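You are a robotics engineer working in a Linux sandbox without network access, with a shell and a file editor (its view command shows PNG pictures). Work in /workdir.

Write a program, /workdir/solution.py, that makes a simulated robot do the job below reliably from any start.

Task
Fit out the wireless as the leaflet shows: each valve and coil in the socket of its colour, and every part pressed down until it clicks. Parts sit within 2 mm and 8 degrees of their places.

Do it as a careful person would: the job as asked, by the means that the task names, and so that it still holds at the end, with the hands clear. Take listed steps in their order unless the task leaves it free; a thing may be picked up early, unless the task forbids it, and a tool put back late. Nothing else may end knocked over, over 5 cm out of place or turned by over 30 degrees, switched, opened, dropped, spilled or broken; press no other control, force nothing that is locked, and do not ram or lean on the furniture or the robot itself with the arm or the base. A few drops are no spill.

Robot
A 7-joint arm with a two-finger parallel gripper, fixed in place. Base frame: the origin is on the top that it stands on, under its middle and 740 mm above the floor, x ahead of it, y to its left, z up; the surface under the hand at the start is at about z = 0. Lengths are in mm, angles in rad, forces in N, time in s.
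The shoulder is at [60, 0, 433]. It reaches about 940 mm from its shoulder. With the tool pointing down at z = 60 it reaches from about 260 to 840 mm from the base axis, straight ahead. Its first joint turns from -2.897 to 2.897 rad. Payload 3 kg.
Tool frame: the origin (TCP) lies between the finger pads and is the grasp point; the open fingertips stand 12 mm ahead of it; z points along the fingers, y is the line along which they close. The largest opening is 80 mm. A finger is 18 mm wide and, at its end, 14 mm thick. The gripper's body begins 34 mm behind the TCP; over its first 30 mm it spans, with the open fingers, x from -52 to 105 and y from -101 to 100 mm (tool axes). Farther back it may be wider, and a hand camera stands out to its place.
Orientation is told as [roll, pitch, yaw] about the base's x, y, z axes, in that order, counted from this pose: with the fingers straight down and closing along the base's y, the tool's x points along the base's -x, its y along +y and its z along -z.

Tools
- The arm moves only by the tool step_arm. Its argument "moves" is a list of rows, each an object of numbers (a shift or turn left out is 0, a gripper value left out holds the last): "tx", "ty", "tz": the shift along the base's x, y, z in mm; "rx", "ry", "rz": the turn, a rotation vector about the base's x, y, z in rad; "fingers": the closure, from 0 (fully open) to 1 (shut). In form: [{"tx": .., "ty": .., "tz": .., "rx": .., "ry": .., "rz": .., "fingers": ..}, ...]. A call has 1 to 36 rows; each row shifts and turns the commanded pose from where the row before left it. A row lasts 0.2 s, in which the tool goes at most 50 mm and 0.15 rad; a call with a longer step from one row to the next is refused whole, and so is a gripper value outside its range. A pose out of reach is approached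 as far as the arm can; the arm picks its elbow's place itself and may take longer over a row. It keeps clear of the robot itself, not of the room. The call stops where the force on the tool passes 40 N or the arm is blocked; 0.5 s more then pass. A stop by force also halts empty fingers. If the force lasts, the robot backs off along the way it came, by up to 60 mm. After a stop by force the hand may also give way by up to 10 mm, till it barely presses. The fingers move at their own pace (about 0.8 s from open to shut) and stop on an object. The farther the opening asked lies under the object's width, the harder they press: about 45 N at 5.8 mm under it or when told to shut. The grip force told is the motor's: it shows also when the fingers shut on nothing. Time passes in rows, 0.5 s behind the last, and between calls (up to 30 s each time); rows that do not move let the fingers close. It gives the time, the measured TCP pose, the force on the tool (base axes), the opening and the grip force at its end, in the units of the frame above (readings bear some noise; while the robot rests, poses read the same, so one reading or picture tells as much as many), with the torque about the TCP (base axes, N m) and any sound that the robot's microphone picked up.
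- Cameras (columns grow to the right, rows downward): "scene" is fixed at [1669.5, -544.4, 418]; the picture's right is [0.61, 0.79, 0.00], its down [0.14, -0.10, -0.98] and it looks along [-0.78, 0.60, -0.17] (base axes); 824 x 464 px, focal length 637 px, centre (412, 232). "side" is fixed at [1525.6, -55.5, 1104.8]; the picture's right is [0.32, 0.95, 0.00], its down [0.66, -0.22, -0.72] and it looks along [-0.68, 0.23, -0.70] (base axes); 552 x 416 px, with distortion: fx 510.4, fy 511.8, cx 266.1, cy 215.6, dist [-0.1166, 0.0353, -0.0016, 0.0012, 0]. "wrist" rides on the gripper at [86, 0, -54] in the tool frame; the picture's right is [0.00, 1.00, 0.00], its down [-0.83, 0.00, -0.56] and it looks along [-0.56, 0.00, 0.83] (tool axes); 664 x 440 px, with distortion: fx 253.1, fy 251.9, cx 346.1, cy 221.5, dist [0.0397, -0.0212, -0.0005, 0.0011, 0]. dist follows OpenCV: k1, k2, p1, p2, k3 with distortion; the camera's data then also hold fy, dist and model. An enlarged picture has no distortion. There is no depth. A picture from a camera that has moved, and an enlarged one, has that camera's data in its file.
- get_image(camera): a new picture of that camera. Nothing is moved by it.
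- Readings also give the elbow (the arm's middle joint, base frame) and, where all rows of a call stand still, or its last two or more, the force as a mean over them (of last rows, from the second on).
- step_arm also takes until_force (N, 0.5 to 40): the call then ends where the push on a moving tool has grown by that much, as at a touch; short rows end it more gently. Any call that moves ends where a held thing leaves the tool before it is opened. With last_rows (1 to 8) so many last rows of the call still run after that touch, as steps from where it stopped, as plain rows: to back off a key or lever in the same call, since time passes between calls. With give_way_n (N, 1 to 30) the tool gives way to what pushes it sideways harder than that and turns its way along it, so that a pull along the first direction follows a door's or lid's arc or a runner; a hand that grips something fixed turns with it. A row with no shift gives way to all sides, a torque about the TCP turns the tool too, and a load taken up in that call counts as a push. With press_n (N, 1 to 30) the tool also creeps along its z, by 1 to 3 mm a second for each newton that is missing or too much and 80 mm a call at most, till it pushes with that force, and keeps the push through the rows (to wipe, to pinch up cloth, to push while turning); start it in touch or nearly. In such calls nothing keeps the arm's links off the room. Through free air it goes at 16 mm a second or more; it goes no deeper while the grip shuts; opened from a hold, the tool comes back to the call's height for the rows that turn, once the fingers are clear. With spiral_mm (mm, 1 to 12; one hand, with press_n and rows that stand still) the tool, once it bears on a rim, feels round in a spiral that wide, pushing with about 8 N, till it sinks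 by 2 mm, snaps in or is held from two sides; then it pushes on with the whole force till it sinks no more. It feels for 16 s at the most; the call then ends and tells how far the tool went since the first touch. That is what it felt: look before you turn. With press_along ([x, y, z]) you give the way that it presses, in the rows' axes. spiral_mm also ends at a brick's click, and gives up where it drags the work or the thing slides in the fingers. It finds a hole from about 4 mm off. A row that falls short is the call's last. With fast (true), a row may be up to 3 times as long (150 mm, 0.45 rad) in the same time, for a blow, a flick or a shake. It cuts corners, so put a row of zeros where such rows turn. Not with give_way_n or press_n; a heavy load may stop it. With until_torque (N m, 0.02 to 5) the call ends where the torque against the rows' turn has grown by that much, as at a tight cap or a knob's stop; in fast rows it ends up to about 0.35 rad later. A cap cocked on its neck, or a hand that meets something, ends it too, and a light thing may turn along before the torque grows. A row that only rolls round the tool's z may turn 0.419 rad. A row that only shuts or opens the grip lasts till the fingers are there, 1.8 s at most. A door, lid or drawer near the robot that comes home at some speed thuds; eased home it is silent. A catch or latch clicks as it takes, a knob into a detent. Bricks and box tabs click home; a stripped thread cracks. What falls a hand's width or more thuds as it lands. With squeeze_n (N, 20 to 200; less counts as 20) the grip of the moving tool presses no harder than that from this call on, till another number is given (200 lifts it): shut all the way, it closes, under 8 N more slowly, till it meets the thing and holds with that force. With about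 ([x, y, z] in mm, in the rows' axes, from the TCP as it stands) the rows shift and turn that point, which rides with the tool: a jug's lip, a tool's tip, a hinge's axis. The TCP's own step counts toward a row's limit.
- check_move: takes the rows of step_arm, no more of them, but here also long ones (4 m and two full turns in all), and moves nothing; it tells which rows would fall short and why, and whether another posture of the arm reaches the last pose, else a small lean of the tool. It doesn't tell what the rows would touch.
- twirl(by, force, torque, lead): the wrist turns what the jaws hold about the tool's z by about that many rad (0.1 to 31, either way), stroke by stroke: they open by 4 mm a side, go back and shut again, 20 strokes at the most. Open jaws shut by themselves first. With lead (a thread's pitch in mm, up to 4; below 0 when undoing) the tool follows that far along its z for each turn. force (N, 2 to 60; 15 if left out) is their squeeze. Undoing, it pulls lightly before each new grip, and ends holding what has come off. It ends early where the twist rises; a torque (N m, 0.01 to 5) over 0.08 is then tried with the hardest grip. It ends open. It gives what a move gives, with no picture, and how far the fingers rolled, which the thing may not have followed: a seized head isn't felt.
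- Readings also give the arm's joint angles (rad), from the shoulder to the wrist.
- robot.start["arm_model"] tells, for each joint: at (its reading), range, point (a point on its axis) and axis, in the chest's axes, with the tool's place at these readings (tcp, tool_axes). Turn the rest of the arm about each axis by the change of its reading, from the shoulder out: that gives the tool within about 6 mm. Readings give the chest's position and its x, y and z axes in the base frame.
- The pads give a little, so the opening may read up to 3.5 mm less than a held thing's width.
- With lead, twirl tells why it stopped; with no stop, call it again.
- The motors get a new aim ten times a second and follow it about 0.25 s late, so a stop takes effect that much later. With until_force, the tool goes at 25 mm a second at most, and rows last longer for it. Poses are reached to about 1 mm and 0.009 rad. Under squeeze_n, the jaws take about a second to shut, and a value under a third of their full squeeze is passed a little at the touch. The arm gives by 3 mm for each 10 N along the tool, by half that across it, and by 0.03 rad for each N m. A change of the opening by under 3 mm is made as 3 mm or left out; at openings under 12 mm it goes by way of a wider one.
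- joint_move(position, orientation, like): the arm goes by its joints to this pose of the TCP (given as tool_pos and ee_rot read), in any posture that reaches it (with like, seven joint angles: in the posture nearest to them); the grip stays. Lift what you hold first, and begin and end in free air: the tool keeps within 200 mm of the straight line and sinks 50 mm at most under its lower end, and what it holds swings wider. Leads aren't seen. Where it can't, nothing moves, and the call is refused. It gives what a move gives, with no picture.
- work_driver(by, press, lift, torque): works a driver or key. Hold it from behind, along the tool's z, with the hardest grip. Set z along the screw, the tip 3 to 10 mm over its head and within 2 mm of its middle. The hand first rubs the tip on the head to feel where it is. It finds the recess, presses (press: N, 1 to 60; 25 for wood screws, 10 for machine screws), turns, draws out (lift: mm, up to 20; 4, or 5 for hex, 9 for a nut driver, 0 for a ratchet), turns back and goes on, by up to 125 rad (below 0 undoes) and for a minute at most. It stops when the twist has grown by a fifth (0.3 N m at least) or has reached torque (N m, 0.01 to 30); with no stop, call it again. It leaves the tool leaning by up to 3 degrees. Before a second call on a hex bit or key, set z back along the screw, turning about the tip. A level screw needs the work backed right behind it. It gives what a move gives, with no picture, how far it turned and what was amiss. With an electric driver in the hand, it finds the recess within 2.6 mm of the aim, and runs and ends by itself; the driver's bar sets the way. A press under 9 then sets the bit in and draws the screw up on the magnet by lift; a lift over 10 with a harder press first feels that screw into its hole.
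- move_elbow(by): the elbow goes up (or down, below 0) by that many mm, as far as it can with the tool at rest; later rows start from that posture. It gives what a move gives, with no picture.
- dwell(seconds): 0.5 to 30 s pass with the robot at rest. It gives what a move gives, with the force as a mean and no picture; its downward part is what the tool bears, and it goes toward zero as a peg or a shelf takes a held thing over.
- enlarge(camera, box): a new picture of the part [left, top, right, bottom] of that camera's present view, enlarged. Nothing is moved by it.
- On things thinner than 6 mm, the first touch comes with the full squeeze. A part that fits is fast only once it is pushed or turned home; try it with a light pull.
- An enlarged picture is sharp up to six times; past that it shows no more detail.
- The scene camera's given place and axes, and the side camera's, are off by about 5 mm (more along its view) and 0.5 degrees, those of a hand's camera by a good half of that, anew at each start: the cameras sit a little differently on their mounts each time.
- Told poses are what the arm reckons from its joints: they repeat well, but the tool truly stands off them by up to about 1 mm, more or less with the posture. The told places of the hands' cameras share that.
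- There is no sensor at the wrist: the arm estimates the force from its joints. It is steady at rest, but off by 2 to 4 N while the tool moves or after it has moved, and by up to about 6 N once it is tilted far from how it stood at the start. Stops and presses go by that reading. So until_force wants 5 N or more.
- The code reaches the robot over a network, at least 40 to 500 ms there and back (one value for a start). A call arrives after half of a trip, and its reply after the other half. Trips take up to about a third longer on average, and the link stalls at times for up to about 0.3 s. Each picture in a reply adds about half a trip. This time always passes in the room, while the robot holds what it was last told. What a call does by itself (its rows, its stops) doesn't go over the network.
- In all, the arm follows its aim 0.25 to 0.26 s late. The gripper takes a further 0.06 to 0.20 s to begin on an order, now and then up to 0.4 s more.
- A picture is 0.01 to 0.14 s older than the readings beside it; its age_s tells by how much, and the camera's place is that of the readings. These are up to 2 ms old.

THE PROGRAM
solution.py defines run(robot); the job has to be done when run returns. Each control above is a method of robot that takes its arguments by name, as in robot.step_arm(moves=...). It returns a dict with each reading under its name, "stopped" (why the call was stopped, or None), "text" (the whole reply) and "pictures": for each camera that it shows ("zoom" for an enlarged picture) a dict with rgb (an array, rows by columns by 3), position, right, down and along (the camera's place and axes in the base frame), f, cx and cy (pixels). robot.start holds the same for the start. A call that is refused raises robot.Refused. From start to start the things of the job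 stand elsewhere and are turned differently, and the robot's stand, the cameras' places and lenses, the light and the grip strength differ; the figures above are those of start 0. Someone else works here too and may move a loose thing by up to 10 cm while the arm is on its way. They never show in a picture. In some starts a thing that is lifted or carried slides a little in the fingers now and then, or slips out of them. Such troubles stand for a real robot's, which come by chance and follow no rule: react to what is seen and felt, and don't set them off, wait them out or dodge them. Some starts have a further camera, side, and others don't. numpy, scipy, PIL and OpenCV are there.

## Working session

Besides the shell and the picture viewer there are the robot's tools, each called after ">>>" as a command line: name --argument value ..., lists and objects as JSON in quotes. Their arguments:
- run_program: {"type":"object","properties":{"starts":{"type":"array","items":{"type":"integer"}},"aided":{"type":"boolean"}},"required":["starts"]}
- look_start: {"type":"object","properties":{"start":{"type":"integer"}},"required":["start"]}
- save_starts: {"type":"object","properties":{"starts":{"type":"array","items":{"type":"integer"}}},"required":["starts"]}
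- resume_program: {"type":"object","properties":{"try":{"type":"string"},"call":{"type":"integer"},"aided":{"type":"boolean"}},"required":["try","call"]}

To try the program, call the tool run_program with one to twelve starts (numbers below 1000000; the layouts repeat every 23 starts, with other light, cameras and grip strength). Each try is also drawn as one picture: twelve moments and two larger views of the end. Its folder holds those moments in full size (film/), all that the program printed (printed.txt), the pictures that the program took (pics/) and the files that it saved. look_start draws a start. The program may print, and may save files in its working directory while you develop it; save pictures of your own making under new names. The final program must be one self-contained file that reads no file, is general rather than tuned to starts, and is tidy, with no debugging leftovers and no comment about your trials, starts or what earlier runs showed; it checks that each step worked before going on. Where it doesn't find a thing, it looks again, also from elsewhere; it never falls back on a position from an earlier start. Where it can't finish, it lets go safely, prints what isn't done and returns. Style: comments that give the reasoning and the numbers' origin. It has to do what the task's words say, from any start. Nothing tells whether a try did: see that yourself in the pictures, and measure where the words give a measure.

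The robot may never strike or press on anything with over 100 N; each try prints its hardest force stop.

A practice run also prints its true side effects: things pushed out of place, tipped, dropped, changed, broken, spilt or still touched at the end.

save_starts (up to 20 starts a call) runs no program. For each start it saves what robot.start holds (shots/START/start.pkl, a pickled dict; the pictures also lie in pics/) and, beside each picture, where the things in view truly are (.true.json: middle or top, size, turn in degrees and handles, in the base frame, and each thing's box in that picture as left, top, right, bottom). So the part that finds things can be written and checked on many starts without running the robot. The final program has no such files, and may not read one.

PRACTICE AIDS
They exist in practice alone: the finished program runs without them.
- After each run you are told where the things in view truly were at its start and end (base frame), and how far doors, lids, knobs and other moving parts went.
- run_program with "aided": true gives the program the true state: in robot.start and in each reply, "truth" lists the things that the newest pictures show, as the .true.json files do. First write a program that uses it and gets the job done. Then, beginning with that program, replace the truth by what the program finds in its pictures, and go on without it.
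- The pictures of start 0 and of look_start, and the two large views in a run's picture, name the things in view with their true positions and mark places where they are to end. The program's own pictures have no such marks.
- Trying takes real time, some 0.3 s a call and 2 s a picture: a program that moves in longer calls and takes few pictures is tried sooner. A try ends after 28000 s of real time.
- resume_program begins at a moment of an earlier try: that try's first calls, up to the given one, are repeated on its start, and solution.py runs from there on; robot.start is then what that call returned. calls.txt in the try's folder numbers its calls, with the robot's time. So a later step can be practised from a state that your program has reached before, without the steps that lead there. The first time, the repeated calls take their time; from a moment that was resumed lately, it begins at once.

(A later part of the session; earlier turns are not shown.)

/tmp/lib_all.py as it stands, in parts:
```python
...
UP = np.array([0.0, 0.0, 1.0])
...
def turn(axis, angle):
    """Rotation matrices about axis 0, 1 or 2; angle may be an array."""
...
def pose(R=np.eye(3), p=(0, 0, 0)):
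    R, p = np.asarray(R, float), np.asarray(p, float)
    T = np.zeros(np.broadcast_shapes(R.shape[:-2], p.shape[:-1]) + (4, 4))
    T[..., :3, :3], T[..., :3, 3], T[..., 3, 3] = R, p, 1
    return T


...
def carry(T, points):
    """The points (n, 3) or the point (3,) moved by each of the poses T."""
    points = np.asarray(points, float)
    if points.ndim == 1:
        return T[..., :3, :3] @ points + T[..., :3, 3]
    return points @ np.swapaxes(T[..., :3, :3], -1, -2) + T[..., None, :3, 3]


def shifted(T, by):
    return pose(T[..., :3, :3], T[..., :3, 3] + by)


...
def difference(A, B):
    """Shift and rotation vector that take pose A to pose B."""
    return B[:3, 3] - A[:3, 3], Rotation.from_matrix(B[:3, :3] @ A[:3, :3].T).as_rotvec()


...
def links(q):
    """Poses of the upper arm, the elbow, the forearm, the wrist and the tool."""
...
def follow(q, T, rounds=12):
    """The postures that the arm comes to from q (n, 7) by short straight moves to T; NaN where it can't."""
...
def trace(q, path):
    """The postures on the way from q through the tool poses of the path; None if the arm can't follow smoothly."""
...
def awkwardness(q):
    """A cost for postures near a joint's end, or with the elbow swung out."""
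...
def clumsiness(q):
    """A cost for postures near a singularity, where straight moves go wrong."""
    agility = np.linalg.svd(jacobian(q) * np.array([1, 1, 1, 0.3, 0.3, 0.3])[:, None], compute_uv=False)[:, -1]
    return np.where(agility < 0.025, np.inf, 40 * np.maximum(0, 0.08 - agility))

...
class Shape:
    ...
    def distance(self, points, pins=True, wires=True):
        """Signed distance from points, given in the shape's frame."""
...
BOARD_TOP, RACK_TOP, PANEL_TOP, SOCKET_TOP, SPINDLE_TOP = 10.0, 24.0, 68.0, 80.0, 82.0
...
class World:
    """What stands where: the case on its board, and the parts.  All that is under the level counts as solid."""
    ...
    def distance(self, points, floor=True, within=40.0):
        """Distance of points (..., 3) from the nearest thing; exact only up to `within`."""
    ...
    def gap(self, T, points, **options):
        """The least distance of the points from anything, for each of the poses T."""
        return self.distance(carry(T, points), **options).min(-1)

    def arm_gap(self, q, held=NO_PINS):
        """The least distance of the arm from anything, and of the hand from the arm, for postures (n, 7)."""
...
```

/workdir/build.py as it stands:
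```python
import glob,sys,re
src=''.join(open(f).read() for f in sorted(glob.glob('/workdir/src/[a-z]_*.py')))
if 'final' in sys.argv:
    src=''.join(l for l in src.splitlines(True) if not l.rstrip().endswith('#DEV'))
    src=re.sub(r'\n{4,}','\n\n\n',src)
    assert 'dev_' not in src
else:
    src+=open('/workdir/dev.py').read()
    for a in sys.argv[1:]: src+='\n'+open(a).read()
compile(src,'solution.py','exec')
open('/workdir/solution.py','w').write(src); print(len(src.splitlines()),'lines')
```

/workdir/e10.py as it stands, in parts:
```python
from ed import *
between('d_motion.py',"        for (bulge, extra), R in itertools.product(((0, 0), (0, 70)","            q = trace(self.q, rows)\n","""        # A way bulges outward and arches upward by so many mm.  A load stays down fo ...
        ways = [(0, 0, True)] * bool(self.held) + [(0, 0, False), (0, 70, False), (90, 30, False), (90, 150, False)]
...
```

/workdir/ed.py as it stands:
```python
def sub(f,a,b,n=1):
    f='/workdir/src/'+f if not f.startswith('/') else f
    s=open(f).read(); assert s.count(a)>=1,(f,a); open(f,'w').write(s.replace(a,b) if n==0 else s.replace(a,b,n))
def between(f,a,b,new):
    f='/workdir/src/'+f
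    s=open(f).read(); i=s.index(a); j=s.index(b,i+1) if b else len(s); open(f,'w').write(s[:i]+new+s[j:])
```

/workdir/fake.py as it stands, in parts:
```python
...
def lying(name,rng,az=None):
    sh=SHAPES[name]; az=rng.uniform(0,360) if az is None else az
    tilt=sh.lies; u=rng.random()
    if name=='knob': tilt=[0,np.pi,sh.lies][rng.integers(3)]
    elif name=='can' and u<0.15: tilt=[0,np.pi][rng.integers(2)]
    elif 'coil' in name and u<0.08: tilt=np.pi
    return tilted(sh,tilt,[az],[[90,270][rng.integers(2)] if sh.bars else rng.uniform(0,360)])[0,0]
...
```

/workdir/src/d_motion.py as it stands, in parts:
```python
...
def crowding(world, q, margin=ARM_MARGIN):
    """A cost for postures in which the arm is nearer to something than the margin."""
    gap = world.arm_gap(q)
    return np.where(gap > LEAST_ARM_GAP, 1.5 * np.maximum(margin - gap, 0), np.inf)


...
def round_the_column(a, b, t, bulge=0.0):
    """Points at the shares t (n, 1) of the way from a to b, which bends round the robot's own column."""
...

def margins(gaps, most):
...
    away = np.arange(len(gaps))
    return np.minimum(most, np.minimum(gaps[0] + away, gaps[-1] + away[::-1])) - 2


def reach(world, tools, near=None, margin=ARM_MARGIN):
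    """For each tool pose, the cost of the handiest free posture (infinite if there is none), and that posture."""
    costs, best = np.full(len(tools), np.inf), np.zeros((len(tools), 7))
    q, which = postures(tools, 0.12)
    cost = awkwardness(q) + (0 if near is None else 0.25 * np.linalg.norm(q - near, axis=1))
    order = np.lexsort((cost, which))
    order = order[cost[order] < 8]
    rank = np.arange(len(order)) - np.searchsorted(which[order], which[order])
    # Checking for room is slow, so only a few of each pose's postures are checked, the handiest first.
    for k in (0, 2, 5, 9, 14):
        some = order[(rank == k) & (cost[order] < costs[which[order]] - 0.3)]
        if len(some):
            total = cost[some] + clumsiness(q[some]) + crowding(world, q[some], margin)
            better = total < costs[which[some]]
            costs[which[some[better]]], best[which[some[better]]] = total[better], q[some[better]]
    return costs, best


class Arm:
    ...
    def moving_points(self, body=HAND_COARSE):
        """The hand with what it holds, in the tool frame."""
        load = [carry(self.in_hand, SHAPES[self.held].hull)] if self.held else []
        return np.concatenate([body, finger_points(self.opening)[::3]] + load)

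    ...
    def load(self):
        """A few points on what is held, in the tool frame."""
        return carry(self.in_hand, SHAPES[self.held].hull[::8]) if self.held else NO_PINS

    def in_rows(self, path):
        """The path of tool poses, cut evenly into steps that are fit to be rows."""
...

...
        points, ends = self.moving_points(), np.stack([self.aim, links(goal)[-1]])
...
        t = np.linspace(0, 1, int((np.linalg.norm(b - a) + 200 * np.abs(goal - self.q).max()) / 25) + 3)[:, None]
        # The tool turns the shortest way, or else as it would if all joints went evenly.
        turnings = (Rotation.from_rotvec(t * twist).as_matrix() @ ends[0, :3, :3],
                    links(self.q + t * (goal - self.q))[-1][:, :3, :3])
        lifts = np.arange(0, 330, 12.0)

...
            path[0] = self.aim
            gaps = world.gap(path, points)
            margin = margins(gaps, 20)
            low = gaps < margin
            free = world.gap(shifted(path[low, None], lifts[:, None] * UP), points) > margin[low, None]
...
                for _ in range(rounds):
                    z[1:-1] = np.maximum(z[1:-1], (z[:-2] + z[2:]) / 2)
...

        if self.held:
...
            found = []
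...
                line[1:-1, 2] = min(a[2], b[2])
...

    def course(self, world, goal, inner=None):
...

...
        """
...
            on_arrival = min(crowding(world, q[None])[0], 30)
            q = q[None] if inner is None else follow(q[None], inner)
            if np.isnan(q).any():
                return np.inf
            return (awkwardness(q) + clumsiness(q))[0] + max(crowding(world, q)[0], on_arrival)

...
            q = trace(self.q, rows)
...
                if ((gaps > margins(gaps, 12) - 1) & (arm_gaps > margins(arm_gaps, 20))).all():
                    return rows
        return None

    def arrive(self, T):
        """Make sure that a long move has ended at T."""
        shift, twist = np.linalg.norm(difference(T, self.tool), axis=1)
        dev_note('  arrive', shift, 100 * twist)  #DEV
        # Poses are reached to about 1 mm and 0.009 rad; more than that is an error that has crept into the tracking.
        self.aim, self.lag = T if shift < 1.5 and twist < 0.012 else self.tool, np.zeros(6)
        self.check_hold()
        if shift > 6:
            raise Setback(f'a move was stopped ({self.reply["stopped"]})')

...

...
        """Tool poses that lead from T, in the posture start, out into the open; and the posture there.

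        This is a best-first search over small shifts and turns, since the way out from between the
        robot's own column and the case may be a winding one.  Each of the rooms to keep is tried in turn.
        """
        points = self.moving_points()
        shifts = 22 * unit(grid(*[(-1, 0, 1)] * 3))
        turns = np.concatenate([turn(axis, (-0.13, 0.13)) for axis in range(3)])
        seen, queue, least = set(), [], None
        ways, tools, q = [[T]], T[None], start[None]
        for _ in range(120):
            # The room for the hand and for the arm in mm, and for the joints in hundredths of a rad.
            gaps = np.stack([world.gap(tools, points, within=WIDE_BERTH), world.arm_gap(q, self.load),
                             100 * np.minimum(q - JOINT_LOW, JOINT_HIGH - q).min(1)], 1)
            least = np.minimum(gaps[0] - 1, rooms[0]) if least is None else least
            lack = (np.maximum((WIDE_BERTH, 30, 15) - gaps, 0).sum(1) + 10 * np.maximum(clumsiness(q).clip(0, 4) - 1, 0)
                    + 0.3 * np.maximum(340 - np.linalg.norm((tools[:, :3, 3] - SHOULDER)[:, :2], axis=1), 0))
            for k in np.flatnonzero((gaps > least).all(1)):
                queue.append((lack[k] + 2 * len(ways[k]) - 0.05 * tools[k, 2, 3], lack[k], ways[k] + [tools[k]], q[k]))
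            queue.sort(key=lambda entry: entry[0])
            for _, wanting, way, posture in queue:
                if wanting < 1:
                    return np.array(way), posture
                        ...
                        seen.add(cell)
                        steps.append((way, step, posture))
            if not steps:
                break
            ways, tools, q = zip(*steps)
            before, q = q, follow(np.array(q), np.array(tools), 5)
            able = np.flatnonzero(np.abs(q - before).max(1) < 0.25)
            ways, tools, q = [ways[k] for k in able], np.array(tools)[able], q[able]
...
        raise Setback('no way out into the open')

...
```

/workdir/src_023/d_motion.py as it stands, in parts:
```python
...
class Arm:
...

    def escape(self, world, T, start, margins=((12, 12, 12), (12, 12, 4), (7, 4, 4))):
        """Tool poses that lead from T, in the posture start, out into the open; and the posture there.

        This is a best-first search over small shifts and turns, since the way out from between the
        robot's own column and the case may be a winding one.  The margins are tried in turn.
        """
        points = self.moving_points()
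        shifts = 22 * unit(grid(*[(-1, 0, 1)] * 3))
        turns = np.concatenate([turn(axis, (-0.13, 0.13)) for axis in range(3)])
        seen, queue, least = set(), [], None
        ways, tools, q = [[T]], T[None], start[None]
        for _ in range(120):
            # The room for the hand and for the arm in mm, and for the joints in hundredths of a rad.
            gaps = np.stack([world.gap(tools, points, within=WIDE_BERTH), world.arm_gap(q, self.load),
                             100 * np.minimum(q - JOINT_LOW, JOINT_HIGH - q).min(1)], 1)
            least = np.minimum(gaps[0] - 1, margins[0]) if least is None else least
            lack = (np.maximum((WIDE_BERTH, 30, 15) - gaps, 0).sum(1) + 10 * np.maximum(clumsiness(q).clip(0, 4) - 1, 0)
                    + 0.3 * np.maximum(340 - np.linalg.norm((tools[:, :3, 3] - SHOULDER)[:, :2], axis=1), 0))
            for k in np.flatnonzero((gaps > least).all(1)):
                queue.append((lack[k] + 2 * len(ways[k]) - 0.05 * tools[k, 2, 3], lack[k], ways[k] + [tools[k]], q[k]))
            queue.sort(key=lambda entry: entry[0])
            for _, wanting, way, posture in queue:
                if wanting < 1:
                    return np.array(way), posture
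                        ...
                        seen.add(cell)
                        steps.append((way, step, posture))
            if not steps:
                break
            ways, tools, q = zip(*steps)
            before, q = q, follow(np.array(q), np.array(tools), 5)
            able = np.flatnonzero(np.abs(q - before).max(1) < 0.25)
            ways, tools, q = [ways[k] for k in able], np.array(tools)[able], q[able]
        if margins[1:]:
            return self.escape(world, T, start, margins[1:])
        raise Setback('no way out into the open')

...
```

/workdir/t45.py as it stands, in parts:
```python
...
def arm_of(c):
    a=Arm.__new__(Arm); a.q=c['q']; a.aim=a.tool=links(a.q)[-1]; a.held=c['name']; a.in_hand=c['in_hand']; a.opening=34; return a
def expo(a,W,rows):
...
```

```bash
cd /workdir && tail -1 o1.txt && cat > e11.py <<'E'
from ed import *
between('d_motion.py',"    def course(self, world, goal, inner=None):","    def arrive(self, T):",'''    def ways(self, world, goal):
        """Rows that lead over all obstacles to the tool pose of the posture goal, in several ways, the best first."""
        points, ends = self.moving_points(), np.stack([self.aim, links(goal)[-1]])
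        middle = self.load.mean(0) if self.held else np.zeros(3)
        (a, b), twist = carry(ends, middle), difference(*ends)[1]
        t = np.linspace(0, 1, int((np.linalg.norm(b - a) + 200 * np.abs(goal - self.q).max()) / 25) + 3)[:, None]
        # The tool turns the shortest way, or else as it would if all joints went evenly.
        turnings = (Rotation.from_rotvec(t * twist).as_matrix() @ ends[0, :3, :3],
                    links(self.q + t * (goal - self.q))[-1][:, :3, :3])
        lifts = np.arange(0, 330, 12.0)

        def over_obstacles(line, R, arch, rounds):
            """A few rounds take the corners off the lifted line; many draw it taut like a string."""
            path = pose(R, line) @ pose(p=-middle)
            path[0] = self.aim
            gaps = world.gap(path, points)
            margin = margins(gaps, 20)
            low = gaps < margin
            free = world.gap(shifted(path[low, None], lifts[:, None] * UP), points) > margin[low, None]
            if free[:, -1].all():
                z = line[:, 2] + arch * np.sqrt(np.sin(np.pi * t[:, 0]).clip(0))
                z[low] = np.maximum(z[low], line[low, 2] + lifts[len(lifts) - free[:, ::-1].argmin(1)])
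                for _ in range(rounds):
                    z[1:-1] = np.maximum(z[1:-1], (z[:-2] + z[2:]) / 2)
                yield self.in_rows(shifted(path, np.outer(z - line[:, 2], UP)))

        if self.held:
            # The farther a part falls, the farther it rolls.  So it stays down for as long as it can, and it
            # is turned on the way, before it or after it, whichever keeps it least above its height when lying.
            found = []
            for shares, R in itertools.product((t, t ** 2.5, 1 - (1 - t) ** 2.5), turnings):
                line = round_the_column(a, b, shares)
                line[1:-1, 2] = min(a[2], b[2])
                found += over_obstacles(line, R, 0, 3)
            yield from sorted(found, key=lambda rows: (carry(rows, middle)[:, 2] - RACK_TOP).sum())
        for (bulge, arch), R in itertools.product(((0, 0), (0, 70), (90, 30), (90, 150)), turnings):
            yield from over_obstacles(round_the_column(a, b, t, bulge), R, arch, len(t) ** 2)

    def course(self, world, goal, inner=None):
        """The first of the ways to the goal that the arm can follow clear of everything, or None.

        In straight moves the arm picks its posture itself; that has to be about as good as the goal,
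        or as what the goal leads to at the pose inner.
        """
        def drawback(q):
            on_arrival = min(crowding(world, q[None])[0], 30)
            q = q[None] if inner is None else follow(q[None], inner)
            if np.isnan(q).any():
                return np.inf
            return (awkwardness(q) + clumsiness(q))[0] + max(crowding(world, q)[0], on_arrival)

        for rows in self.ways(world, goal):
            q = trace(self.q, rows)
            if q is not None and drawback(q[-1]) < max(drawback(goal), 1) + 1:
                gaps, arm_gaps = world.gap(rows, self.moving_points()), world.arm_gap(q, self.load)
                if ((gaps > margins(gaps, 12) - 1) & (arm_gaps > margins(arm_gaps, 20))).all():
                    return rows
        return None

''')
sub('d_motion.py','''def reach(world, tools,''','''def margins(gaps, most):
    """The room to be kept along a way with these gaps; its ends may be nearer to things than the rest."""
    away = np.arange(len(gaps))
    return np.minimum(most, np.minimum(gaps[0] + away, gaps[-1] + away[::-1])) - 2


def reach(world, tools,''')
sub('d_motion.py',"def escape(self, world, T, start, margins=((12, 12, 12), (12, 12, 4), (7, 4, 4))):","def escape(self, world, T, start, rooms=((12, 12, 12), (12, 12, 4), (7, 4, 4))):")
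sub('d_motion.py',"The margins are tried in turn.","Each of the rooms to keep is tried in turn.")
sub('d_motion.py',"np.minimum(gaps[0] - 1, margins[0])","np.minimum(gaps[0] - 1, rooms[0])")
sub('d_motion.py',"""        if margins[1:]:
            return self.escape(world, T, start, margins[1:])""","""        if rooms[1:]:
            return self.escape(world, T, start, rooms[1:])""")
E
PYTHONPATH=. python e11.py; cat > t47.py <<'E'
from data import *
import time
exec(open('t45.py').read().split('def variant')[0].split('import time,sys')[1])
E={}; t0=time.time()
for c in C:
    a=arm_of(c); W=World(c['case'],c['parts']); r=a.course(W,c['goal'])
    E.setdefault(c['name'].split()[-1],[]).append(1300 if r is None else min(1299,expo(a,W,r)))
for k in E: print(k,len(E[k]),np.mean(E[k]).round(),E[k].count(1300))
print((time.time()-t0)/len(C))
E
python t47.py
```

```text
11 real11 OK  drops 0 takes 12 push 2 touch 0 0 cpu 264 {'no place to set the red valve down': 1}
valve 93 315.0 4
can 24 477.0 2
aerial 38 222.0 0
coil 60 394.0 5
knob 29 368.0 3
0.34287403450637566
```

```bash
cd /workdir && cat > e12.py <<'E'
from ed import *
sub('d_motion.py',"""            # is turned on the way, before it or after it, whichever keeps it least above its height when lying.
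""","""            # is turned on the way, before it or after it, whichever keeps it nearest to the table and the case.
""")
sub('d_motion.py',"""            yield from sorted(found, key=lambda rows: (carry(rows, middle)[:, 2] - RACK_TOP).sum())
""","""            bare = World(world.case)
            yield from sorted(found, key=lambda rows: (bare.distance(carry(rows, middle), within=300.0) ** 2).sum())
""")
E
PYTHONPATH=. python e12.py; python t47.py
```

```text
valve 93 272.0 4
can 24 441.0 2
aerial 38 218.0 0
coil 60 388.0 5
knob 29 366.0 3
0.3485074619777867
```

```bash
cd /workdir && grep -v -E "beside|spin|press|sight|outside|entering|touched" fk/11.txt | cut -c1-150 | grep -n -B22 -A22 SETBACK
```

```text
5-4 t26 search gold valve 2.00 30.00 0.60 ['v0', 'v0']
6-5 t26 search can 2.00 30.00 0.60 ['v0', 'v0']
7-6 t26 search grey valve 2.00 30.00 0.60 ['v0', 'v0']
8-7 t26 search knob 2.00 30.00 0.60 ['v0', 'v0']
9-8 t26 search aerial 2.00 30.00 0.60 ['v0', 'v0']
10-9 t31 inspect red valve 2.00 30.00 0.60 0.00 ['v0', 'v0']
11-10 t38 inspect blue coil 2.00 30.00 0.60 0.00 ['v0', 'v0']
12-12 t46 inspect green coil 2.00 30.00 0.60 0.00 ['v0', 'v0']
13-14 t54 inspect gold valve 2.00 30.00 0.60 0.00 ['v0', 'v0']
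14-16 t65 inspect can 2.00 30.00 0.60 0.00 ['v0', 'v0']
15-17 t74 inspect grey valve 2.00 30.00 0.60 0.00 ['v0', 'v0']
16-19 t81 inspect knob 2.00 30.00 0.60 0.00 ['v0', 'v0']
17-20 t87 inspect aerial 2.00 30.00 0.60 0.00 ['v0', 'v0']
18-21 t87 == next grey valve ['green coil', 'knob'] 
19-22 t96 inspect green coil 2.00 30.00 0.60 0.00 ['v0', 'v0']
20-31 t102 inspect red valve 2.00 30.00 0.60 0.00 ['v0', 'v0']
21-39 t102 grip red valve 0.71 h49 a35 t150 38.00 
22-41 t107 before red valve 58.00 0.60 2.00 [0. 0. 0.] 0.00 ['v0']
23-42 t108   at grip [-0.  0.  0.] [ 0.  0. -0.] [0. 0. 0.] 
24-43 t110   gripped 36.50 38.00 [0. 0. 0.] 40 
25-45 t112 held red valve 0.60 True 0.00 h49 a35 t150 ['v0', 'v0']
26-46 t112   seat costs 0.44 
27:47 t112 !! SETBACK Setback: no place to set the red valve down 
28-49 t112 held red valve 0.60 True 0.00 h49 a35 t150 ['v0', 'v0']
29-50 t112 park red valve [ -80. -105.   24.] [0. 0. 1.] 
30-53 t117 held red valve 0.60 True 0.00 h49 a35 t150 ['v0', 'v0']
31-57 t119 in red valve [0, 0] 0 [0. 0.] [ 0. -0.] False 
32-58 t126 == next grey valve ['green coil', 'knob'] 
33-59 t135 inspect green coil 2.00 30.00 0.60 0.00 ['v0', 'v0']
34-68 t139 inspect red valve 2.00 30.00 0.60 1.78 ['v0', 'v0']
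35-76 t139 grip red valve 1.63 h45 a50 t130 38.00 
36-78 t145 before red valve 58.00 0.60 2.00 [0. 0. 0.] 0.00 ['v0']
37-79 t146   at grip [ 0.  0. -0.] [ 0.  0. -0.] [0. 0. 0.] 
38-80 t148   gripped 36.50 38.00 [0. 0. 0.] 40 
39-82 t150 held red valve 0.60 True 0.00 h45 a50 t130 ['v0', 'v0']
40-83 t150   seat costs 0.51 
41-84 t150 park red valve [-255.72 -277.79   18.98] [-0.5   0.87  0.  ] 
42-87 t154 held red valve 0.60 True 0.00 h45 a50 t130 ['v0', 'v0']
43-88 t160 == next grey valve ['green coil', 'knob'] 
44-89 t172 inspect green coil 2.00 30.00 0.60 0.00 ['v0', 'v0']
45-98 t172 push green coil [-54.58 -67.68  31.63] [186.   0.   0.] 
46-100 t180 pushed 130.00 [0. 0. 0.] 
47-101 t182 == next grey valve ['green coil', 'knob'] 
48-102 t197 inspect green coil 2.00 30.00 0.60 2.67 ['v0', 'v0']
49-111 t197 push green coil [ 66.75 -67.68  31.63] [66.  0.  0.] 
```

```bash
cd /workdir && python build.py && python -c "
for s in (4606,4601,4603,4604,4608,4611,4620,4622,4605,4600): print(s,s%23)"
```

```text
2733 lines
4606 6
4601 1
4603 3
4604 4
4608 8
4611 11
4620 20
4622 22
4605 5
4600 0
```

>>> run_program --starts '[4606,4601,4603,4604,4608,4611,4620,4622]'

```text
start 4606: the program ran to its end; ended at 1004 s after 540 calls; force stops 0; side effects: none; picture: runs/027_start4606/film.png
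truly, at the start (base frame, mm): grey radio valve middle [346.0, 265.0, 26.0], turned -84.0 degrees; gold radio valve middle [455.0, 437.0, 19.0], turned 58.0 degrees; red radio valve middle [326.0, 711.0, 29.0], turned 155.0 degrees; green tuning coil middle [432.0, 560.0, 20.0], turned -56.0 degrees; blue tuning coil middle [437.0, 487.0, 19.0], turned -83.0 degrees; frame aerial middle [260.0, 725.0, 86.0], turned 90.0 degrees; screening can middle [265.0, 293.0, 36.0], turned 127.0 degrees; tuning knob middle [145.0, 281.0, 24.0], turned 112.0 degrees
truly, at the end (base frame, mm): grey radio valve middle [137.0, 382.0, 109.0], turned 90.0 degrees; gold radio valve middle [137.0, 452.0, 116.0], turned 180.0 degrees; red radio valve middle [138.0, 518.0, 116.0], turned 180.0 degrees; green tuning coil middle [215.0, 382.0, 104.0], turned -90.0 degrees; blue tuning coil middle [215.0, 452.0, 110.0], turned 90.0 degrees; frame aerial middle [137.0, 585.0, 142.0], turned 90.0 degrees; screening can middle [137.0, 382.0, 115.0], turned -130.0 degrees; tuning knob middle [215.0, 550.0, 82.0], turned -87.0 degrees; wireless case middle [175.0, 480.0, 46.0], turned 90.0 degrees; beige work board middle [240.0, 480.0, 12.0], turned 90.0 degrees
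All parts are seated and have clicked.
seated 8 setbacks 0 sim 1004 real 1377 cpu 243 views 149

start 4601: the program ran to its end; ended at 1329 s after 623 calls; force stops 0; side effects: none; picture: runs/027_start4601/film.png
truly, at the start (base frame, mm): grey radio valve middle [388.0, -330.0, 16.0], turned -99.0 degrees; gold radio valve middle [421.0, -174.0, 29.0], turned 91.0 degrees; red radio valve middle [651.0, -226.0, 29.0], turned -36.0 degrees; green tuning coil middle [329.0, -187.0, 29.0], turned 74.0 degrees; blue tuning coil middle [549.0, -327.0, 23.0], turned -115.0 degrees; frame aerial middle [675.0, -160.0, 86.0], turned 0.0 degrees; screening can middle [260.0, -132.0, 36.0], turned 6.0 degrees; tuning knob middle [236.0, -57.0, 24.0], turned 149.0 degrees
truly, at the end (base frame, mm): grey radio valve middle [332.0, -37.0, 109.0], turned 90.0 degrees; gold radio valve middle [402.0, -37.0, 116.0], turned -90.0 degrees; red radio valve middle [468.0, -37.0, 116.0], turned 0.0 degrees; green tuning coil middle [332.0, -115.0, 104.0], turned 1.0 degrees; blue tuning coil middle [402.0, -115.0, 110.0], turned 0.0 degrees; frame aerial middle [535.0, -37.0, 142.0], turned 0.0 degrees; screening can middle [332.0, -37.0, 115.0], turned -79.0 degrees; tuning knob middle [500.0, -115.0, 82.0], turned -12.0 degrees; wireless case middle [430.0, -75.0, 46.0], turned 0.0 degrees; beige work board middle [430.0, -140.0, 12.0], turned 0.0 degrees
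Setback: the knob is not where it was
All parts are seated and have clicked.
seated 8 setbacks 1 sim 1328 real 1799 cpu 438 views 174

start 4603: the program ran to its end; ended at 1141 s after 492 calls; force stops 0; side effects: none; picture: runs/027_start4603/film.png
truly, at the start (base frame, mm): grey radio valve middle [533.0, 112.0, 17.0], turned -39.0 degrees; gold radio valve middle [508.0, 258.0, 29.0], turned 79.0 degrees; red radio valve middle [696.0, 231.0, 29.0], turned 20.0 degrees; green tuning coil middle [259.0, 171.0, 29.0], turned 164.0 degrees; blue tuning coil middle [386.0, 119.0, 21.0], turned -90.0 degrees; frame aerial middle [790.0, 253.0, 18.0], turned 98.0 degrees; screening can middle [216.0, 271.0, 36.0], turned 102.0 degrees; tuning knob middle [310.0, 255.0, 24.0], turned 93.0 degrees; wireless case middle [480.0, 375.0, 46.0], turned 0.0 degrees; beige work board middle [480.0, 310.0, 12.0], turned 0.0 degrees
truly, at the end (base frame, mm): grey radio valve middle [383.0, 413.0, 109.0], turned 90.0 degrees; gold radio valve middle [453.0, 413.0, 116.0], turned 90.0 degrees; red radio valve middle [519.0, 413.0, 116.0], turned -90.0 degrees; green tuning coil middle [383.0, 335.0, 104.0], turned 180.0 degrees; blue tuning coil middle [453.0, 335.0, 110.0], turned 1.0 degrees; frame aerial middle [586.0, 413.0, 142.0], turned -180.0 degrees; screening can middle [383.0, 413.0, 115.0], turned -29.0 degrees; tuning knob middle [551.0, 335.0, 82.0], turned 98.0 degrees; wireless case middle [481.0, 375.0, 46.0], turned 0.0 degrees; beige work board middle [480.0, 310.0, 12.0], turned 0.0 degrees
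Setback: the hand met something on its way in
All parts are seated and have clicked.
seated 8 setbacks 1 sim 1140 real 1545 cpu 258 views 132

start 4604: the program ran to its end; ended at 1111 s after 673 calls; force stops 0; side effects: none; picture: runs/027_start4604/film.png
truly, at the start (base frame, mm): grey radio valve middle [547.0, 100.0, 16.0], turned -137.0 degrees; gold radio valve middle [269.0, 184.0, 29.0], turned -3.0 degrees; red radio valve middle [728.0, 201.0, 29.0], turned -18.0 degrees; green tuning coil middle [490.0, 260.0, 29.0], turned 82.0 degrees; blue tuning coil middle [498.0, 126.0, 24.0], turned -155.0 degrees; frame aerial middle [725.0, 290.0, 86.0], turned 0.0 degrees; screening can middle [251.0, 257.0, 36.0], turned 111.0 degrees; tuning knob middle [245.0, 405.0, 24.0], turned 0.0 degrees; wireless case middle [480.0, 375.0, 46.0], turned 0.0 degrees; beige work board middle [480.0, 310.0, 12.0], turned 0.0 degrees
truly, at the end (base frame, mm): grey radio valve middle [382.0, 414.0, 109.0], turned -91.0 degrees; gold radio valve middle [452.0, 413.0, 116.0], turned 0.0 degrees; red radio valve middle [518.0, 413.0, 116.0], turned 180.0 degrees; green tuning coil middle [382.0, 335.0, 104.0], turned 0.0 degrees; blue tuning coil middle [452.0, 336.0, 110.0], turned 1.0 degrees; frame aerial middle [585.0, 414.0, 142.0], turned 0.0 degrees; screening can middle [382.0, 413.0, 115.0], turned 58.0 degrees; tuning knob middle [550.0, 336.0, 82.0], turned 105.0 degrees; wireless case middle [480.0, 376.0, 46.0], turned 0.0 degrees; beige work board middle [480.0, 310.0, 12.0], turned 0.0 degrees
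Setback: the can is not where it was
Setback: the can is not where it was
Setback: the gold valve left the fingers
Setback: the blue coil does not go in
All parts are seated and have clicked.
seated 8 setbacks 4 sim 1111 real 1528 cpu 283 views 185

start 4608: the program ran to its end; ended at 1375 s after 563 calls; force stops 0; side effects: none; picture: runs/027_start4608/film.png
truly, at the start (base frame, mm): grey radio valve middle [341.0, -70.0, 26.0], turned 129.0 degrees; gold radio valve middle [402.0, 53.0, 29.0], turned 138.0 degrees; red radio valve middle [603.0, 273.0, 52.0], turned -34.0 degrees; green tuning coil middle [574.0, 33.0, 21.0], turned -100.0 degrees; blue tuning coil middle [568.0, 225.0, 29.0], turned 127.0 degrees; frame aerial middle [640.0, 347.0, 28.0], turned -177.0 degrees; screening can middle [276.0, -25.0, 36.0], turned 46.0 degrees; tuning knob middle [260.0, 139.0, 24.0], turned -101.0 degrees; beige work board middle [474.0, 205.0, 12.0], turned 45.0 degrees; wireless case middle [428.0, 251.0, 46.0], turned 45.0 degrees
truly, at the end (base frame, mm): grey radio valve middle [332.0, 209.0, 109.0], turned 135.0 degrees; gold radio valve middle [381.0, 258.0, 116.0], turned -46.0 degrees; red radio valve middle [428.0, 305.0, 116.0], turned 45.0 degrees; green tuning coil middle [387.0, 154.0, 104.0], turned -135.0 degrees; blue tuning coil middle [436.0, 203.0, 110.0], turned 45.0 degrees; frame aerial middle [475.0, 352.0, 142.0], turned -136.0 degrees; screening can middle [332.0, 209.0, 115.0], turned 48.0 degrees; tuning knob middle [506.0, 272.0, 82.0], turned 18.0 degrees; wireless case middle [428.0, 251.0, 46.0], turned 45.0 degrees; beige work board middle [474.0, 205.0, 12.0], turned 45.0 degrees
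All parts are seated and have clicked.
seated 8 setbacks 0 sim 1374 real 1823 cpu 363 views 160

start 4611: the program ran to its end; ended at 1013 s after 517 calls; force stops 0; side effects: none; picture: runs/027_start4611/film.png
truly, at the start (base frame, mm): grey radio valve middle [386.0, 435.0, 17.0], turned -56.0 degrees; gold radio valve middle [383.0, 568.0, 22.0], turned 30.0 degrees; red radio valve middle [295.0, 640.0, 60.0], turned 90.0 degrees; green tuning coil middle [247.0, 478.0, 29.0], turned -146.0 degrees; blue tuning coil middle [274.0, 744.0, 29.0], turned 163.0 degrees; frame aerial middle [210.0, 725.0, 86.0], turned 90.0 degrees; screening can middle [211.0, 271.0, 36.0], turned -139.0 degrees; tuning knob middle [111.0, 278.0, 24.0], turned 23.0 degrees
truly, at the end (base frame, mm): grey radio valve middle [87.0, 382.0, 109.0], turned -180.0 degrees; gold radio valve middle [87.0, 453.0, 116.0], turned 90.0 degrees; red radio valve middle [88.0, 519.0, 116.0], turned -180.0 degrees; green tuning coil middle [165.0, 382.0, 104.0], turned -90.0 degrees; blue tuning coil middle [165.0, 452.0, 110.0], turned 90.0 degrees; frame aerial middle [87.0, 585.0, 142.0], turned 90.0 degrees; screening can middle [87.0, 382.0, 115.0], turned 20.0 degrees; tuning knob middle [165.0, 550.0, 82.0], turned -153.0 degrees; wireless case middle [125.0, 480.0, 46.0], turned 90.0 degrees; beige work board middle [190.0, 480.0, 12.0], turned 90.0 degrees
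Setback: the green coil left the fingers
Setback: the green coil left the fingers
Setback: the knob is not where it was
All parts are seated and have clicked.
seated 8 setbacks 3 sim 1013 real 1383 cpu 274 views 150

start 4620: the program ran to its end; ended at 937 s after 443 calls; force stops 0; side effects: none; picture: runs/027_start4620/film.png
truly, at the start (base frame, mm): grey radio valve middle [425.0, -329.0, 20.0], turned -124.0 degrees; gold radio valve middle [610.0, -295.0, 29.0], turned 100.0 degrees; red radio valve middle [757.0, -228.0, 29.0], turned -177.0 degrees; green tuning coil middle [355.0, -186.0, 29.0], turned 75.0 degrees; blue tuning coil middle [340.0, -377.0, 19.0], turned -112.0 degrees; frame aerial middle [748.0, -145.0, 29.0], turned -83.0 degrees; screening can middle [249.0, -178.0, 36.0], turned -18.0 degrees; tuning knob middle [245.0, -45.0, 24.0], turned 0.0 degrees
truly, at the end (base frame, mm): grey radio valve middle [382.0, -37.0, 109.0], turned 90.0 degrees; gold radio valve middle [452.0, -37.0, 116.0], turned 0.0 degrees; red radio valve middle [518.0, -37.0, 116.0], turned 180.0 degrees; green tuning coil middle [382.0, -115.0, 104.0], turned 0.0 degrees; blue tuning coil middle [452.0, -115.0, 110.0], turned 180.0 degrees; frame aerial middle [585.0, -37.0, 142.0], turned 0.0 degrees; screening can middle [382.0, -37.0, 115.0], turned 134.0 degrees; tuning knob middle [550.0, -115.0, 82.0], turned -103.0 degrees; wireless case middle [480.0, -75.0, 46.0], turned 0.0 degrees; beige work board middle [480.0, -140.0, 12.0], turned 0.0 degrees
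All parts are seated and have clicked.
seated 8 setbacks 0 sim 937 real 1312 cpu 210 views 124

start 4622: the program ran to its end; ended at 1376 s after 699 calls; force stops 0; side effects: none; picture: runs/027_start4622/film.png
truly, at the start (base frame, mm): grey radio valve middle [114.0, 318.0, 17.0], turned 102.0 degrees; gold radio valve middle [121.0, 395.0, 22.0], turned -99.0 degrees; red radio valve middle [273.0, 267.0, 29.0], turned -8.0 degrees; green tuning coil middle [141.0, 618.0, 28.0], turned -166.0 degrees; blue tuning coil middle [255.0, 531.0, 29.0], turned -29.0 degrees; frame aerial middle [290.0, 175.0, 86.0], turned -90.0 degrees; screening can middle [266.0, 685.0, 36.0], turned -87.0 degrees; tuning knob middle [347.0, 654.0, 24.0], turned 75.0 degrees; wireless leaflet middle [575.0, 50.0, 133.0], turned -90.0 degrees; wireless case middle [375.0, 420.0, 46.0], turned -90.0 degrees; beige work board middle [310.0, 420.0, 12.0], turned -90.0 degrees
truly, at the end (base frame, mm): grey radio valve middle [413.0, 518.0, 109.0], turned -1.0 degrees; gold radio valve middle [413.0, 448.0, 116.0], turned -90.0 degrees; red radio valve middle [413.0, 382.0, 116.0], turned 0.0 degrees; green tuning coil middle [335.0, 518.0, 104.0], turned -90.0 degrees; blue tuning coil middle [335.0, 448.0, 110.0], turned -90.0 degrees; frame aerial middle [413.0, 315.0, 142.0], turned -90.0 degrees; screening can middle [413.0, 518.0, 115.0], turned -22.0 degrees; tuning knob middle [335.0, 350.0, 82.0], turned -123.0 degrees; wireless case middle [375.0, 420.0, 46.0], turned -90.0 degrees; beige work board middle [310.0, 420.0, 12.0], turned -90.0 degrees
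Setback: the can left the fingers
Setback: no free way for the arm
All parts are seated and have clicked.
seated 8 setbacks 2 sim 1376 real 1879 cpu 355 views 196
```

```bash
cd /workdir && F='beside|spin|press|sight'; grep -v -E "$F" runs/027_start4603/notes.txt | cut -c1-260 | grep -B7 -A3 SETBACK; echo; grep -v -E "$F" runs/027_start4622/notes.txt | cut -c1-200 | grep -B7 -A3 "SETBACK.*no free"; echo;  grep -v -E "beside|press" runs/027_start4604/notes.txt | cut -c1-160 | grep -B60 -A1 "SETBACK.*does not go"; grep -h arrive runs/027_*/notes.txt | cut -c1-60 | head -30
```

```text
24 t188 inspect aerial 2.11 54.54 0.48 0.49 ['v23', 'v24']
25 t188 == next grey valve ['gold valve'] 
26 t208 inspect gold valve 1.92 39.97 0.50 0.28 ['v25', 'v26']
33 t208 push gold valve [-38.08 -48.76  32.24] [116.   0.   0.] 
34 t229   outside [  0.   0. -56.] [0.4 1.3 0.6] 
35 t232   MET None [  0.   0. -56.] [  0.83  -0.16 -26.77] [ 0.6  1.3 -0.8] stopped in row 2: the force on the tool changed by as much as was asked; the commanded pose now lies on the row's line, as far along as the tool got 14.32 [45.] [ 1.4   0.81 -0.69  2.3
36 t233   back [0.6 0.3 0.2] 
37 t233 !! SETBACK <run_path>.Setback: the hand met something on its way in 
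38 t235 == next grey valve ['gold valve'] 
39 t250   arrive 2.05 1.19 
40 t250 inspect gold valve 1.98 42.48 0.52 37.35 ['v27', 'v28']

137 t560   at grip [0.08 0.74 0.27] [0. 0. 0.] [0.  0.3 1.8] 
138 t562   gripped 36.70 38.00 [0.2 0.  1.8] 27.80 
140 t566 held blue coil 0.66 True 0.75 h70 a70 t70 ['v70', 'v71']
141 t566   seat costs inf 
142 t566 park blue coil [  80. -105.   24.] [0. 0. 1.] 
143 t566   escape blue coil [ 0.83  1.05  0.48  1.36 -0.38  1.22  0.79] [-2.41 -0.78 -2.32  2.56 -1.75  1.76 -3.23] 
144 t573   swing blue coil [ 0.85  1.02  0.49  1.32 -0.36  1.27  0.81] [-2.41 -0.78 -2.32  2.56 -1.75  1.76 -3.23] 
145 t573 !! SETBACK <run_path>.Setback: no free way for the arm 
147 t573 held blue coil 0.66 True 0.56 h70 a70 t70 ['v72', 'v73']
148 t573 park blue coil [  80. -105.   24.] [0. 0. 1.] 
149 t573   escape blue coil [ 0.85  1.02  0.49  1.32 -0.36  1.27  0.81] [-2.41 -0.78 -2.32  2.57 -1.75  1.76 -3.23] 

294 t855 inspect blue coil 1.95 43.93 0.71 0.37 ['v122', 'v123']
295 t855   spin blue coil 0 20.29 all 0 50.67 
296 t855 grip blue coil 5.33 h68 a45 t80 38.00 
297 t873   arrive 2.12 0.60 
298 t873   outside [0. 0. 0.] [-0.8 -0.9 -1.1] 
299 t873 before blue coil 58.00 0.65 2.31 [ 0.63 -0.09  0.02] 0.64 ['v124']
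300 t877   at grip [-0.12  0.04  0.26] [-0.  0.  0.] [-1.   0.6 -1.4] 
301 t878   gripped 36.50 38.00 [-0.9  0.4 -1.4] 32.90 
302 t881   spin blue coil -1 4.08 all -1 10.22 
303 t881 held blue coil 0.62 True 0.94 h69 a45 t83 ['v125', 'v126']
304 t881   seat costs 3.62 
305 t886   arrive 1.60 0.41 
306 t886   outside [  0.   0. -24.] [-0.5  0.1  0.4] 
307 t888 held blue coil 0.63 False 0.99 h68 a45 t84 ['v127', 'v128']
308 t888 sight 0.46 [0.12 0.46 0.16] ['v129']
309 t892   entering [ 0.18  0.   13.09] [-0.2   0.22 -0.33] 
310 t893   touched [0.41 0.19 9.9 ] [-0.7 -0.2  3.4] 
311 t894 held blue coil 0.51 False 0.78 h68 a44 t84 ['v130', 'v131']
312 t899   entering [ 0.04  0.39 12.15] [ 0.26 -0.07  0.12] 
313 t900   touched [0.74 0.09 9.75] [ 1.4 -0.6  1.3] 
314 t900 held blue coil 0.54 False 0.58 h68 a44 t84 ['v132', 'v133']
315 t903   entering [ 0.   -0.29 13.33] [-0.05 -0.17  0.05] 
316 t904   touched [ 0.1  -0.29 11.73] [-1.  -1.3  1.9] 
317 t905 held blue coil 0.52 False 1.14 h68 a45 t84 ['v134', 'v135']
318 t908   entering [-0.12 -0.34 13.55] [-0.42  0.07  0.03] 
319 t909   touched [ 0.51 -1.28  9.65] [-0.2 -0.6  2.7] 
320 t910 held blue coil 0.51 False 0.77 h68 a45 t84 ['v136', 'v137']
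321 t914   entering [ 0.36  0.16 13.52] [0.31 0.2  0.12] 
322 t915   touched [ 0.91  0.14 11.02] [-2.  -0.7  1.3] 
323 t915 held blue coil 0.53 False 1.30 h68 a46 t84 ['v138', 'v139']
324 t920   entering [-0.22 -0.3  12.1 ] [ 0.12 -0.05  0.04] 
325 t921   touched [-0.04 -0.35 11.3 ] [-1.2 -1.3  0.6] 
326 t922 held blue coil 0.53 False 0.62 h68 a46 t84 ['v140', 'v141']
327 t927   entering [-0.02 -0.42 13.26] [-0.25 -0.12 -0.04] 
328 t928   touched [ 0.41 -0.11 10.36] [-0.9 -0.3  2.1] 
329 t929 held blue coil 0.66 False 0.91 h68 a46 t84 ['v142', 'v143']
330 t932   entering [ 0.01  0.1  13.49] [-0.17  0.17 -0.07] 
331 t933   touched [ 0.61 -0.2  11.19] [-1.8 -0.3  1.8] 
332 t934 held blue coil 0.51 False 1.45 h67 a45 t84 ['v144', 'v145']
333 t940   entering [-0.41  0.06 12.05] [-0.07  0.09 -0.17] 
334 t940   touched [ 0.04 -0.22 11.45] [-1.  -0.6  1. ] 
335 t941 held blue coil 0.50 False 0.73 h67 a45 t84 ['v146', 'v147']
336 t945   entering [-0.23 -0.22 12.5 ] [0.05 0.02 0.21] 
337 t946   touched [ 0.35 -0.39 11.3 ] [-1.  -2.1  0.9] 
338 t946 held blue coil 0.50 False 0.69 h67 a45 t84 ['v148', 'v149']
339 t949   entering [ 0.41 -0.04 13.75] [ 0.13 -0.04 -0.02] 
340 t950   touched [ 0.72  0.07 11.05] [-1.7 -0.5  2.5] 
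341 t951 held blue coil 0.52 False 0.88 h67 a46 t84 ['v150', 'v151']
342 t956   entering [-0.12 -0.35 12.11] [-0.01  0.02  0.2 ] 
343 t957   touched [-0.04 -0.56 11.41] [-0.2 -0.7  1.5] 
344 t958 held blue coil 0.50 False 0.84 h67 a46 t84 ['v152', 'v153']
345 t961   entering [ 0.03 -0.3  12.9 ] [ 0.22  0.13 -0.1 ] 
346 t962   touched [ 0.4  -0.62 11.5 ] [-1.1 -0.3  2.2] 
347 t963 held blue coil 0.51 False 0.56 h67 a45 t84 ['v154', 'v155']
348 t965   entering [ 0.17  0.2  13.5 ] [ 0.36 -0.12  0.06] 
349 t966   touched [ 0.57  0.04 11.5 ] [-0.5 -1.2  1.9] 
350 t967 held blue coil 0.51 False 0.52 h67 a46 t84 ['v156', 'v157']
351 t970   entering [ 0.14  0.02 13.55] [-0.16 -0.12 -0.1 ] 
352 t971   touched [ 1.1  -0.35 11.66] [-0.3  0.   1.6] 
353 t972 held blue coil 0.52 False 0.59 h67 a46 t84 ['v158', 'v159']
354 t972 !! SETBACK <run_path>.Setback: the blue coil does not go in 
355 t973   spin blue coil 1 7.43 all 0 21.93 
0 t15   arrive 1.57 0.52 
14 t101   arrive 1.69 0.88 
19 t120   arrive 1.15 1.23 
23 t147   arrive 1.54 0.59 
47 t295   arrive 1.99 0.66 
107 t518   arrive 1.92 0.61 
117 t573   arrive 1.95 0.60 
118 t582   arrive 1.88 0.35 
158 t768   arrive 1.52 0.33 
165 t785   arrive 1.70 0.28 
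198 t871   arrive 1.64 0.36 
232 t934   arrive 2.83 0.40 
237 t957   arrive 1.50 0.26 
285 t1066   arrive 2.47 0.18 
330 t1162   arrive 1.60 0.72 
334 t1180   arrive 1.96 0.74 
386 t1299   arrive 1.51 0.54 
387 t1302   arrive 1.99 0.60 
400 t1328   arrive 1.68 0.71 
9 t72   arrive 1.79 0.41 
10 t79   arrive 2.39 0.81 
22 t169   arrive 1.78 0.37 
39 t250   arrive 2.05 1.19 
47 t274   arrive 1.53 1.04 
51 t301   arrive 2.01 0.64 
77 t382   arrive 2.09 0.32 
125 t513   arrive 1.51 0.48 
148 t590   arrive 1.78 0.97 
177 t661   arrive 2.38 0.54 
199 t740   arrive 1.07 1.37 
```

```bash
cd /workdir && python show.py 027_start4604 303,307,308,311 >/dev/null 2>&1; cat show.py | head -20; grep -v -E "beside|press" runs/027_start4604/notes.txt | cut -c1-160 | grep -A32 "SETBACK.*does not go"; grep -v -E 'beside|spin|press|sight' runs/027_start4622/notes.txt | cut -c1-200 | grep -A14 "SETBACK.*no free"
```

```text
import sys
from data import *
def log(run):
    d=sorted(glob.glob(f'/workdir/runs/*{run}'))[-1] if not run.startswith('runs') else run
    L=pickle.load(open(d+'/log.pkl','rb'))
    for v in L['views']: v['rgb']=cv2.imdecode(v['rgb'],1)
    L['views']=[mkview(v) for v in L['views']]
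    c=[n for n in L['notes'] if 'white' in n][0]; L.update(case=c['case'],white=c['white'],corr=c['correction'])
    for v in L['views']: v.camera=v.told@L['corr']
    return L
MARKS={'case':CASE_MARKS,'rack':RACK_MARKS}
if __name__=='__main__':
    L=log(sys.argv[1]); ims=[]; lab=[]
    for a in sys.argv[2].split(','):
        if a[0]=='v': ims.append(L['views'][int(a[1:])].rgb.astype(np.uint8)); lab.append(a); continue
        n=L['notes'][int(a)]
        for k in n['views'][-4:]:
            items=[(MARKS.get(s,s),T) for s,T in n.get('items',[])]
            ims.append(draw(L['views'][k],items,World(L['case'],{a:b for a,b in n['parts'].items() if a not in dict(n.get('items',[]))}))); lab.append('v%d '%k+n['line'][:90])
    n=min(len(ims),2 if len(ims)<=4 else 3)
354 t972 !! SETBACK <run_path>.Setback: the blue coil does not go in 
355 t973   spin blue coil 1 7.43 all 0 21.93 
356 t973 held blue coil 0.67 True 1.04 h68 a47 t81 ['v160', 'v161']
357 t973 park blue coil [   0. -105.   24.] [0. 0. 1.] 
358 t988   outside [  0.   0. -16.] [ 1.9  1.  -2.4] 
359 t989   spin blue coil -1 2.70 all 0 30.30 
360 t989 held blue coil 0.62 True 0.64 h67 a47 t81 ['v162', 'v163']
361 t989 sight 0.55 [ 1.34  0.14 -0.16] ['v164']
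362 t994   entering [-0.32  0.09 12.14] [ 0.12  0.03 -0.01] 
363 t996   touched [-0.35 -0.44  0.44] [ 2.1 -0.6  0.9] 
364 t996 in blue coil [0, 0] 0 [0.27 0.2 ] [0.63 0.64] False 
365 t1000 == next blue coil [] 
366 t1009 inspect blue coil 1.69 42.98 0.63 0.90 ['v165', 'v166']
367 t1009 grip blue coil 2.14 h47 a30 t30 36.00 
368 t1018   outside [  0.   0. -16.] [ 0.3 -1.1 -0.4] 
369 t1019 before blue coil 56.00 0.67 1.84 [-0.49  0.55  0.06] 0.79 ['v167']
370 t1022   at grip [-0.41 -0.04 -0.3 ] [0. 0. 0.] [ 2.  -1.4 -1.3] 
371 t1023   gripped 35.60 36.00 [ 2.  -1.3 -1.1] 33.00 
372 t1026   spin blue coil -1 7.02 all 0 15.43 
373 t1026 held blue coil 0.63 True 0.77 h46 a30 t31 ['v168', 'v169']
374 t1026   seat costs 0.17 
375 t1029   outside [ 0.  0. -8.] [ 1.2 -0.4 -2.1] 
376 t1030   spin blue coil -1 10.19 all -1 28.18 
377 t1030 held blue coil 0.60 True 0.88 h47 a30 t32 ['v170', 'v171']
378 t1030 sight 0.59 [ 0.25  0.33 -0.23] ['v172']
379 t1036   entering [-0.07 -0.26 12.08] [-0.17 -0.09  0.  ] 
380 t1038   touched [-0.04  0.38  1.69] [ 1.2 -1.1  0.3] 
381 t1038 in blue coil [0, 0] 0 [0.31 0.26] [0.65 0.09] False 
389 t1046 check blue coil 0.69 1.62 10.20 [0.51 0.41 0.02] ['v173']
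390 t1047 == next knob [] 
391 t1057 inspect knob 2.01 38.17 0.77 0.81 ['v174', 'v175']
392 t1057 grip knob 0.78 h22 a10 t110 27.26 
393 t1072   arrive 1.55 0.51 
145 t573 !! SETBACK <run_path>.Setback: no free way for the arm 
147 t573 held blue coil 0.66 True 0.56 h70 a70 t70 ['v72', 'v73']
148 t573 park blue coil [  80. -105.   24.] [0. 0. 1.] 
149 t573   escape blue coil [ 0.85  1.02  0.49  1.32 -0.36  1.27  0.81] [-2.41 -0.78 -2.32  2.57 -1.75  1.76 -3.23] 
150 t583   swing blue coil [ 0.85  1.02  0.49  1.32 -0.36  1.27  0.81] [-2.41 -0.78 -2.32  2.57 -1.75  1.76 -3.23] 
152 t583 held blue coil 0.66 True 0.45 h70 a70 t70 ['v74', 'v75']
153 t583 park blue coil [  80. -105.   24.] [0. 0. 1.] 
154 t583   escape blue coil [ 0.85  1.02  0.49  1.32 -0.36  1.27  0.81] [-2.41 -0.78 -2.32  2.57 -1.75  1.75 -3.23] 
155 t593   swing blue coil [ 0.85  1.02  0.49  1.32 -0.36  1.27  0.81] [-2.41 -0.78 -2.32  2.57 -1.75  1.75 -3.23] 
157 t593 held blue coil 0.66 True 0.46 h70 a70 t70 ['v76', 'v77']
158 t593 park blue coil [  80. -105.   24.] [0. 0. 1.] 
159 t593   escape blue coil [ 0.85  1.02  0.49  1.32 -0.36  1.27  0.81] [-2.41 -0.77 -2.32  2.57 -1.74  1.74 -3.24] 
160 t605   swing blue coil [ 0.85  1.02  0.49  1.32 -0.36  1.27  0.81] [-2.41 -0.77 -2.32  2.57 -1.74  1.74 -3.24] 
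162 t605 held blue coil 0.66 True 0.49 h70 a69 t70 ['v78', 'v79']
163 t605 park blue coil [  80. -105.   24.] [0. 0. 1.] 
```

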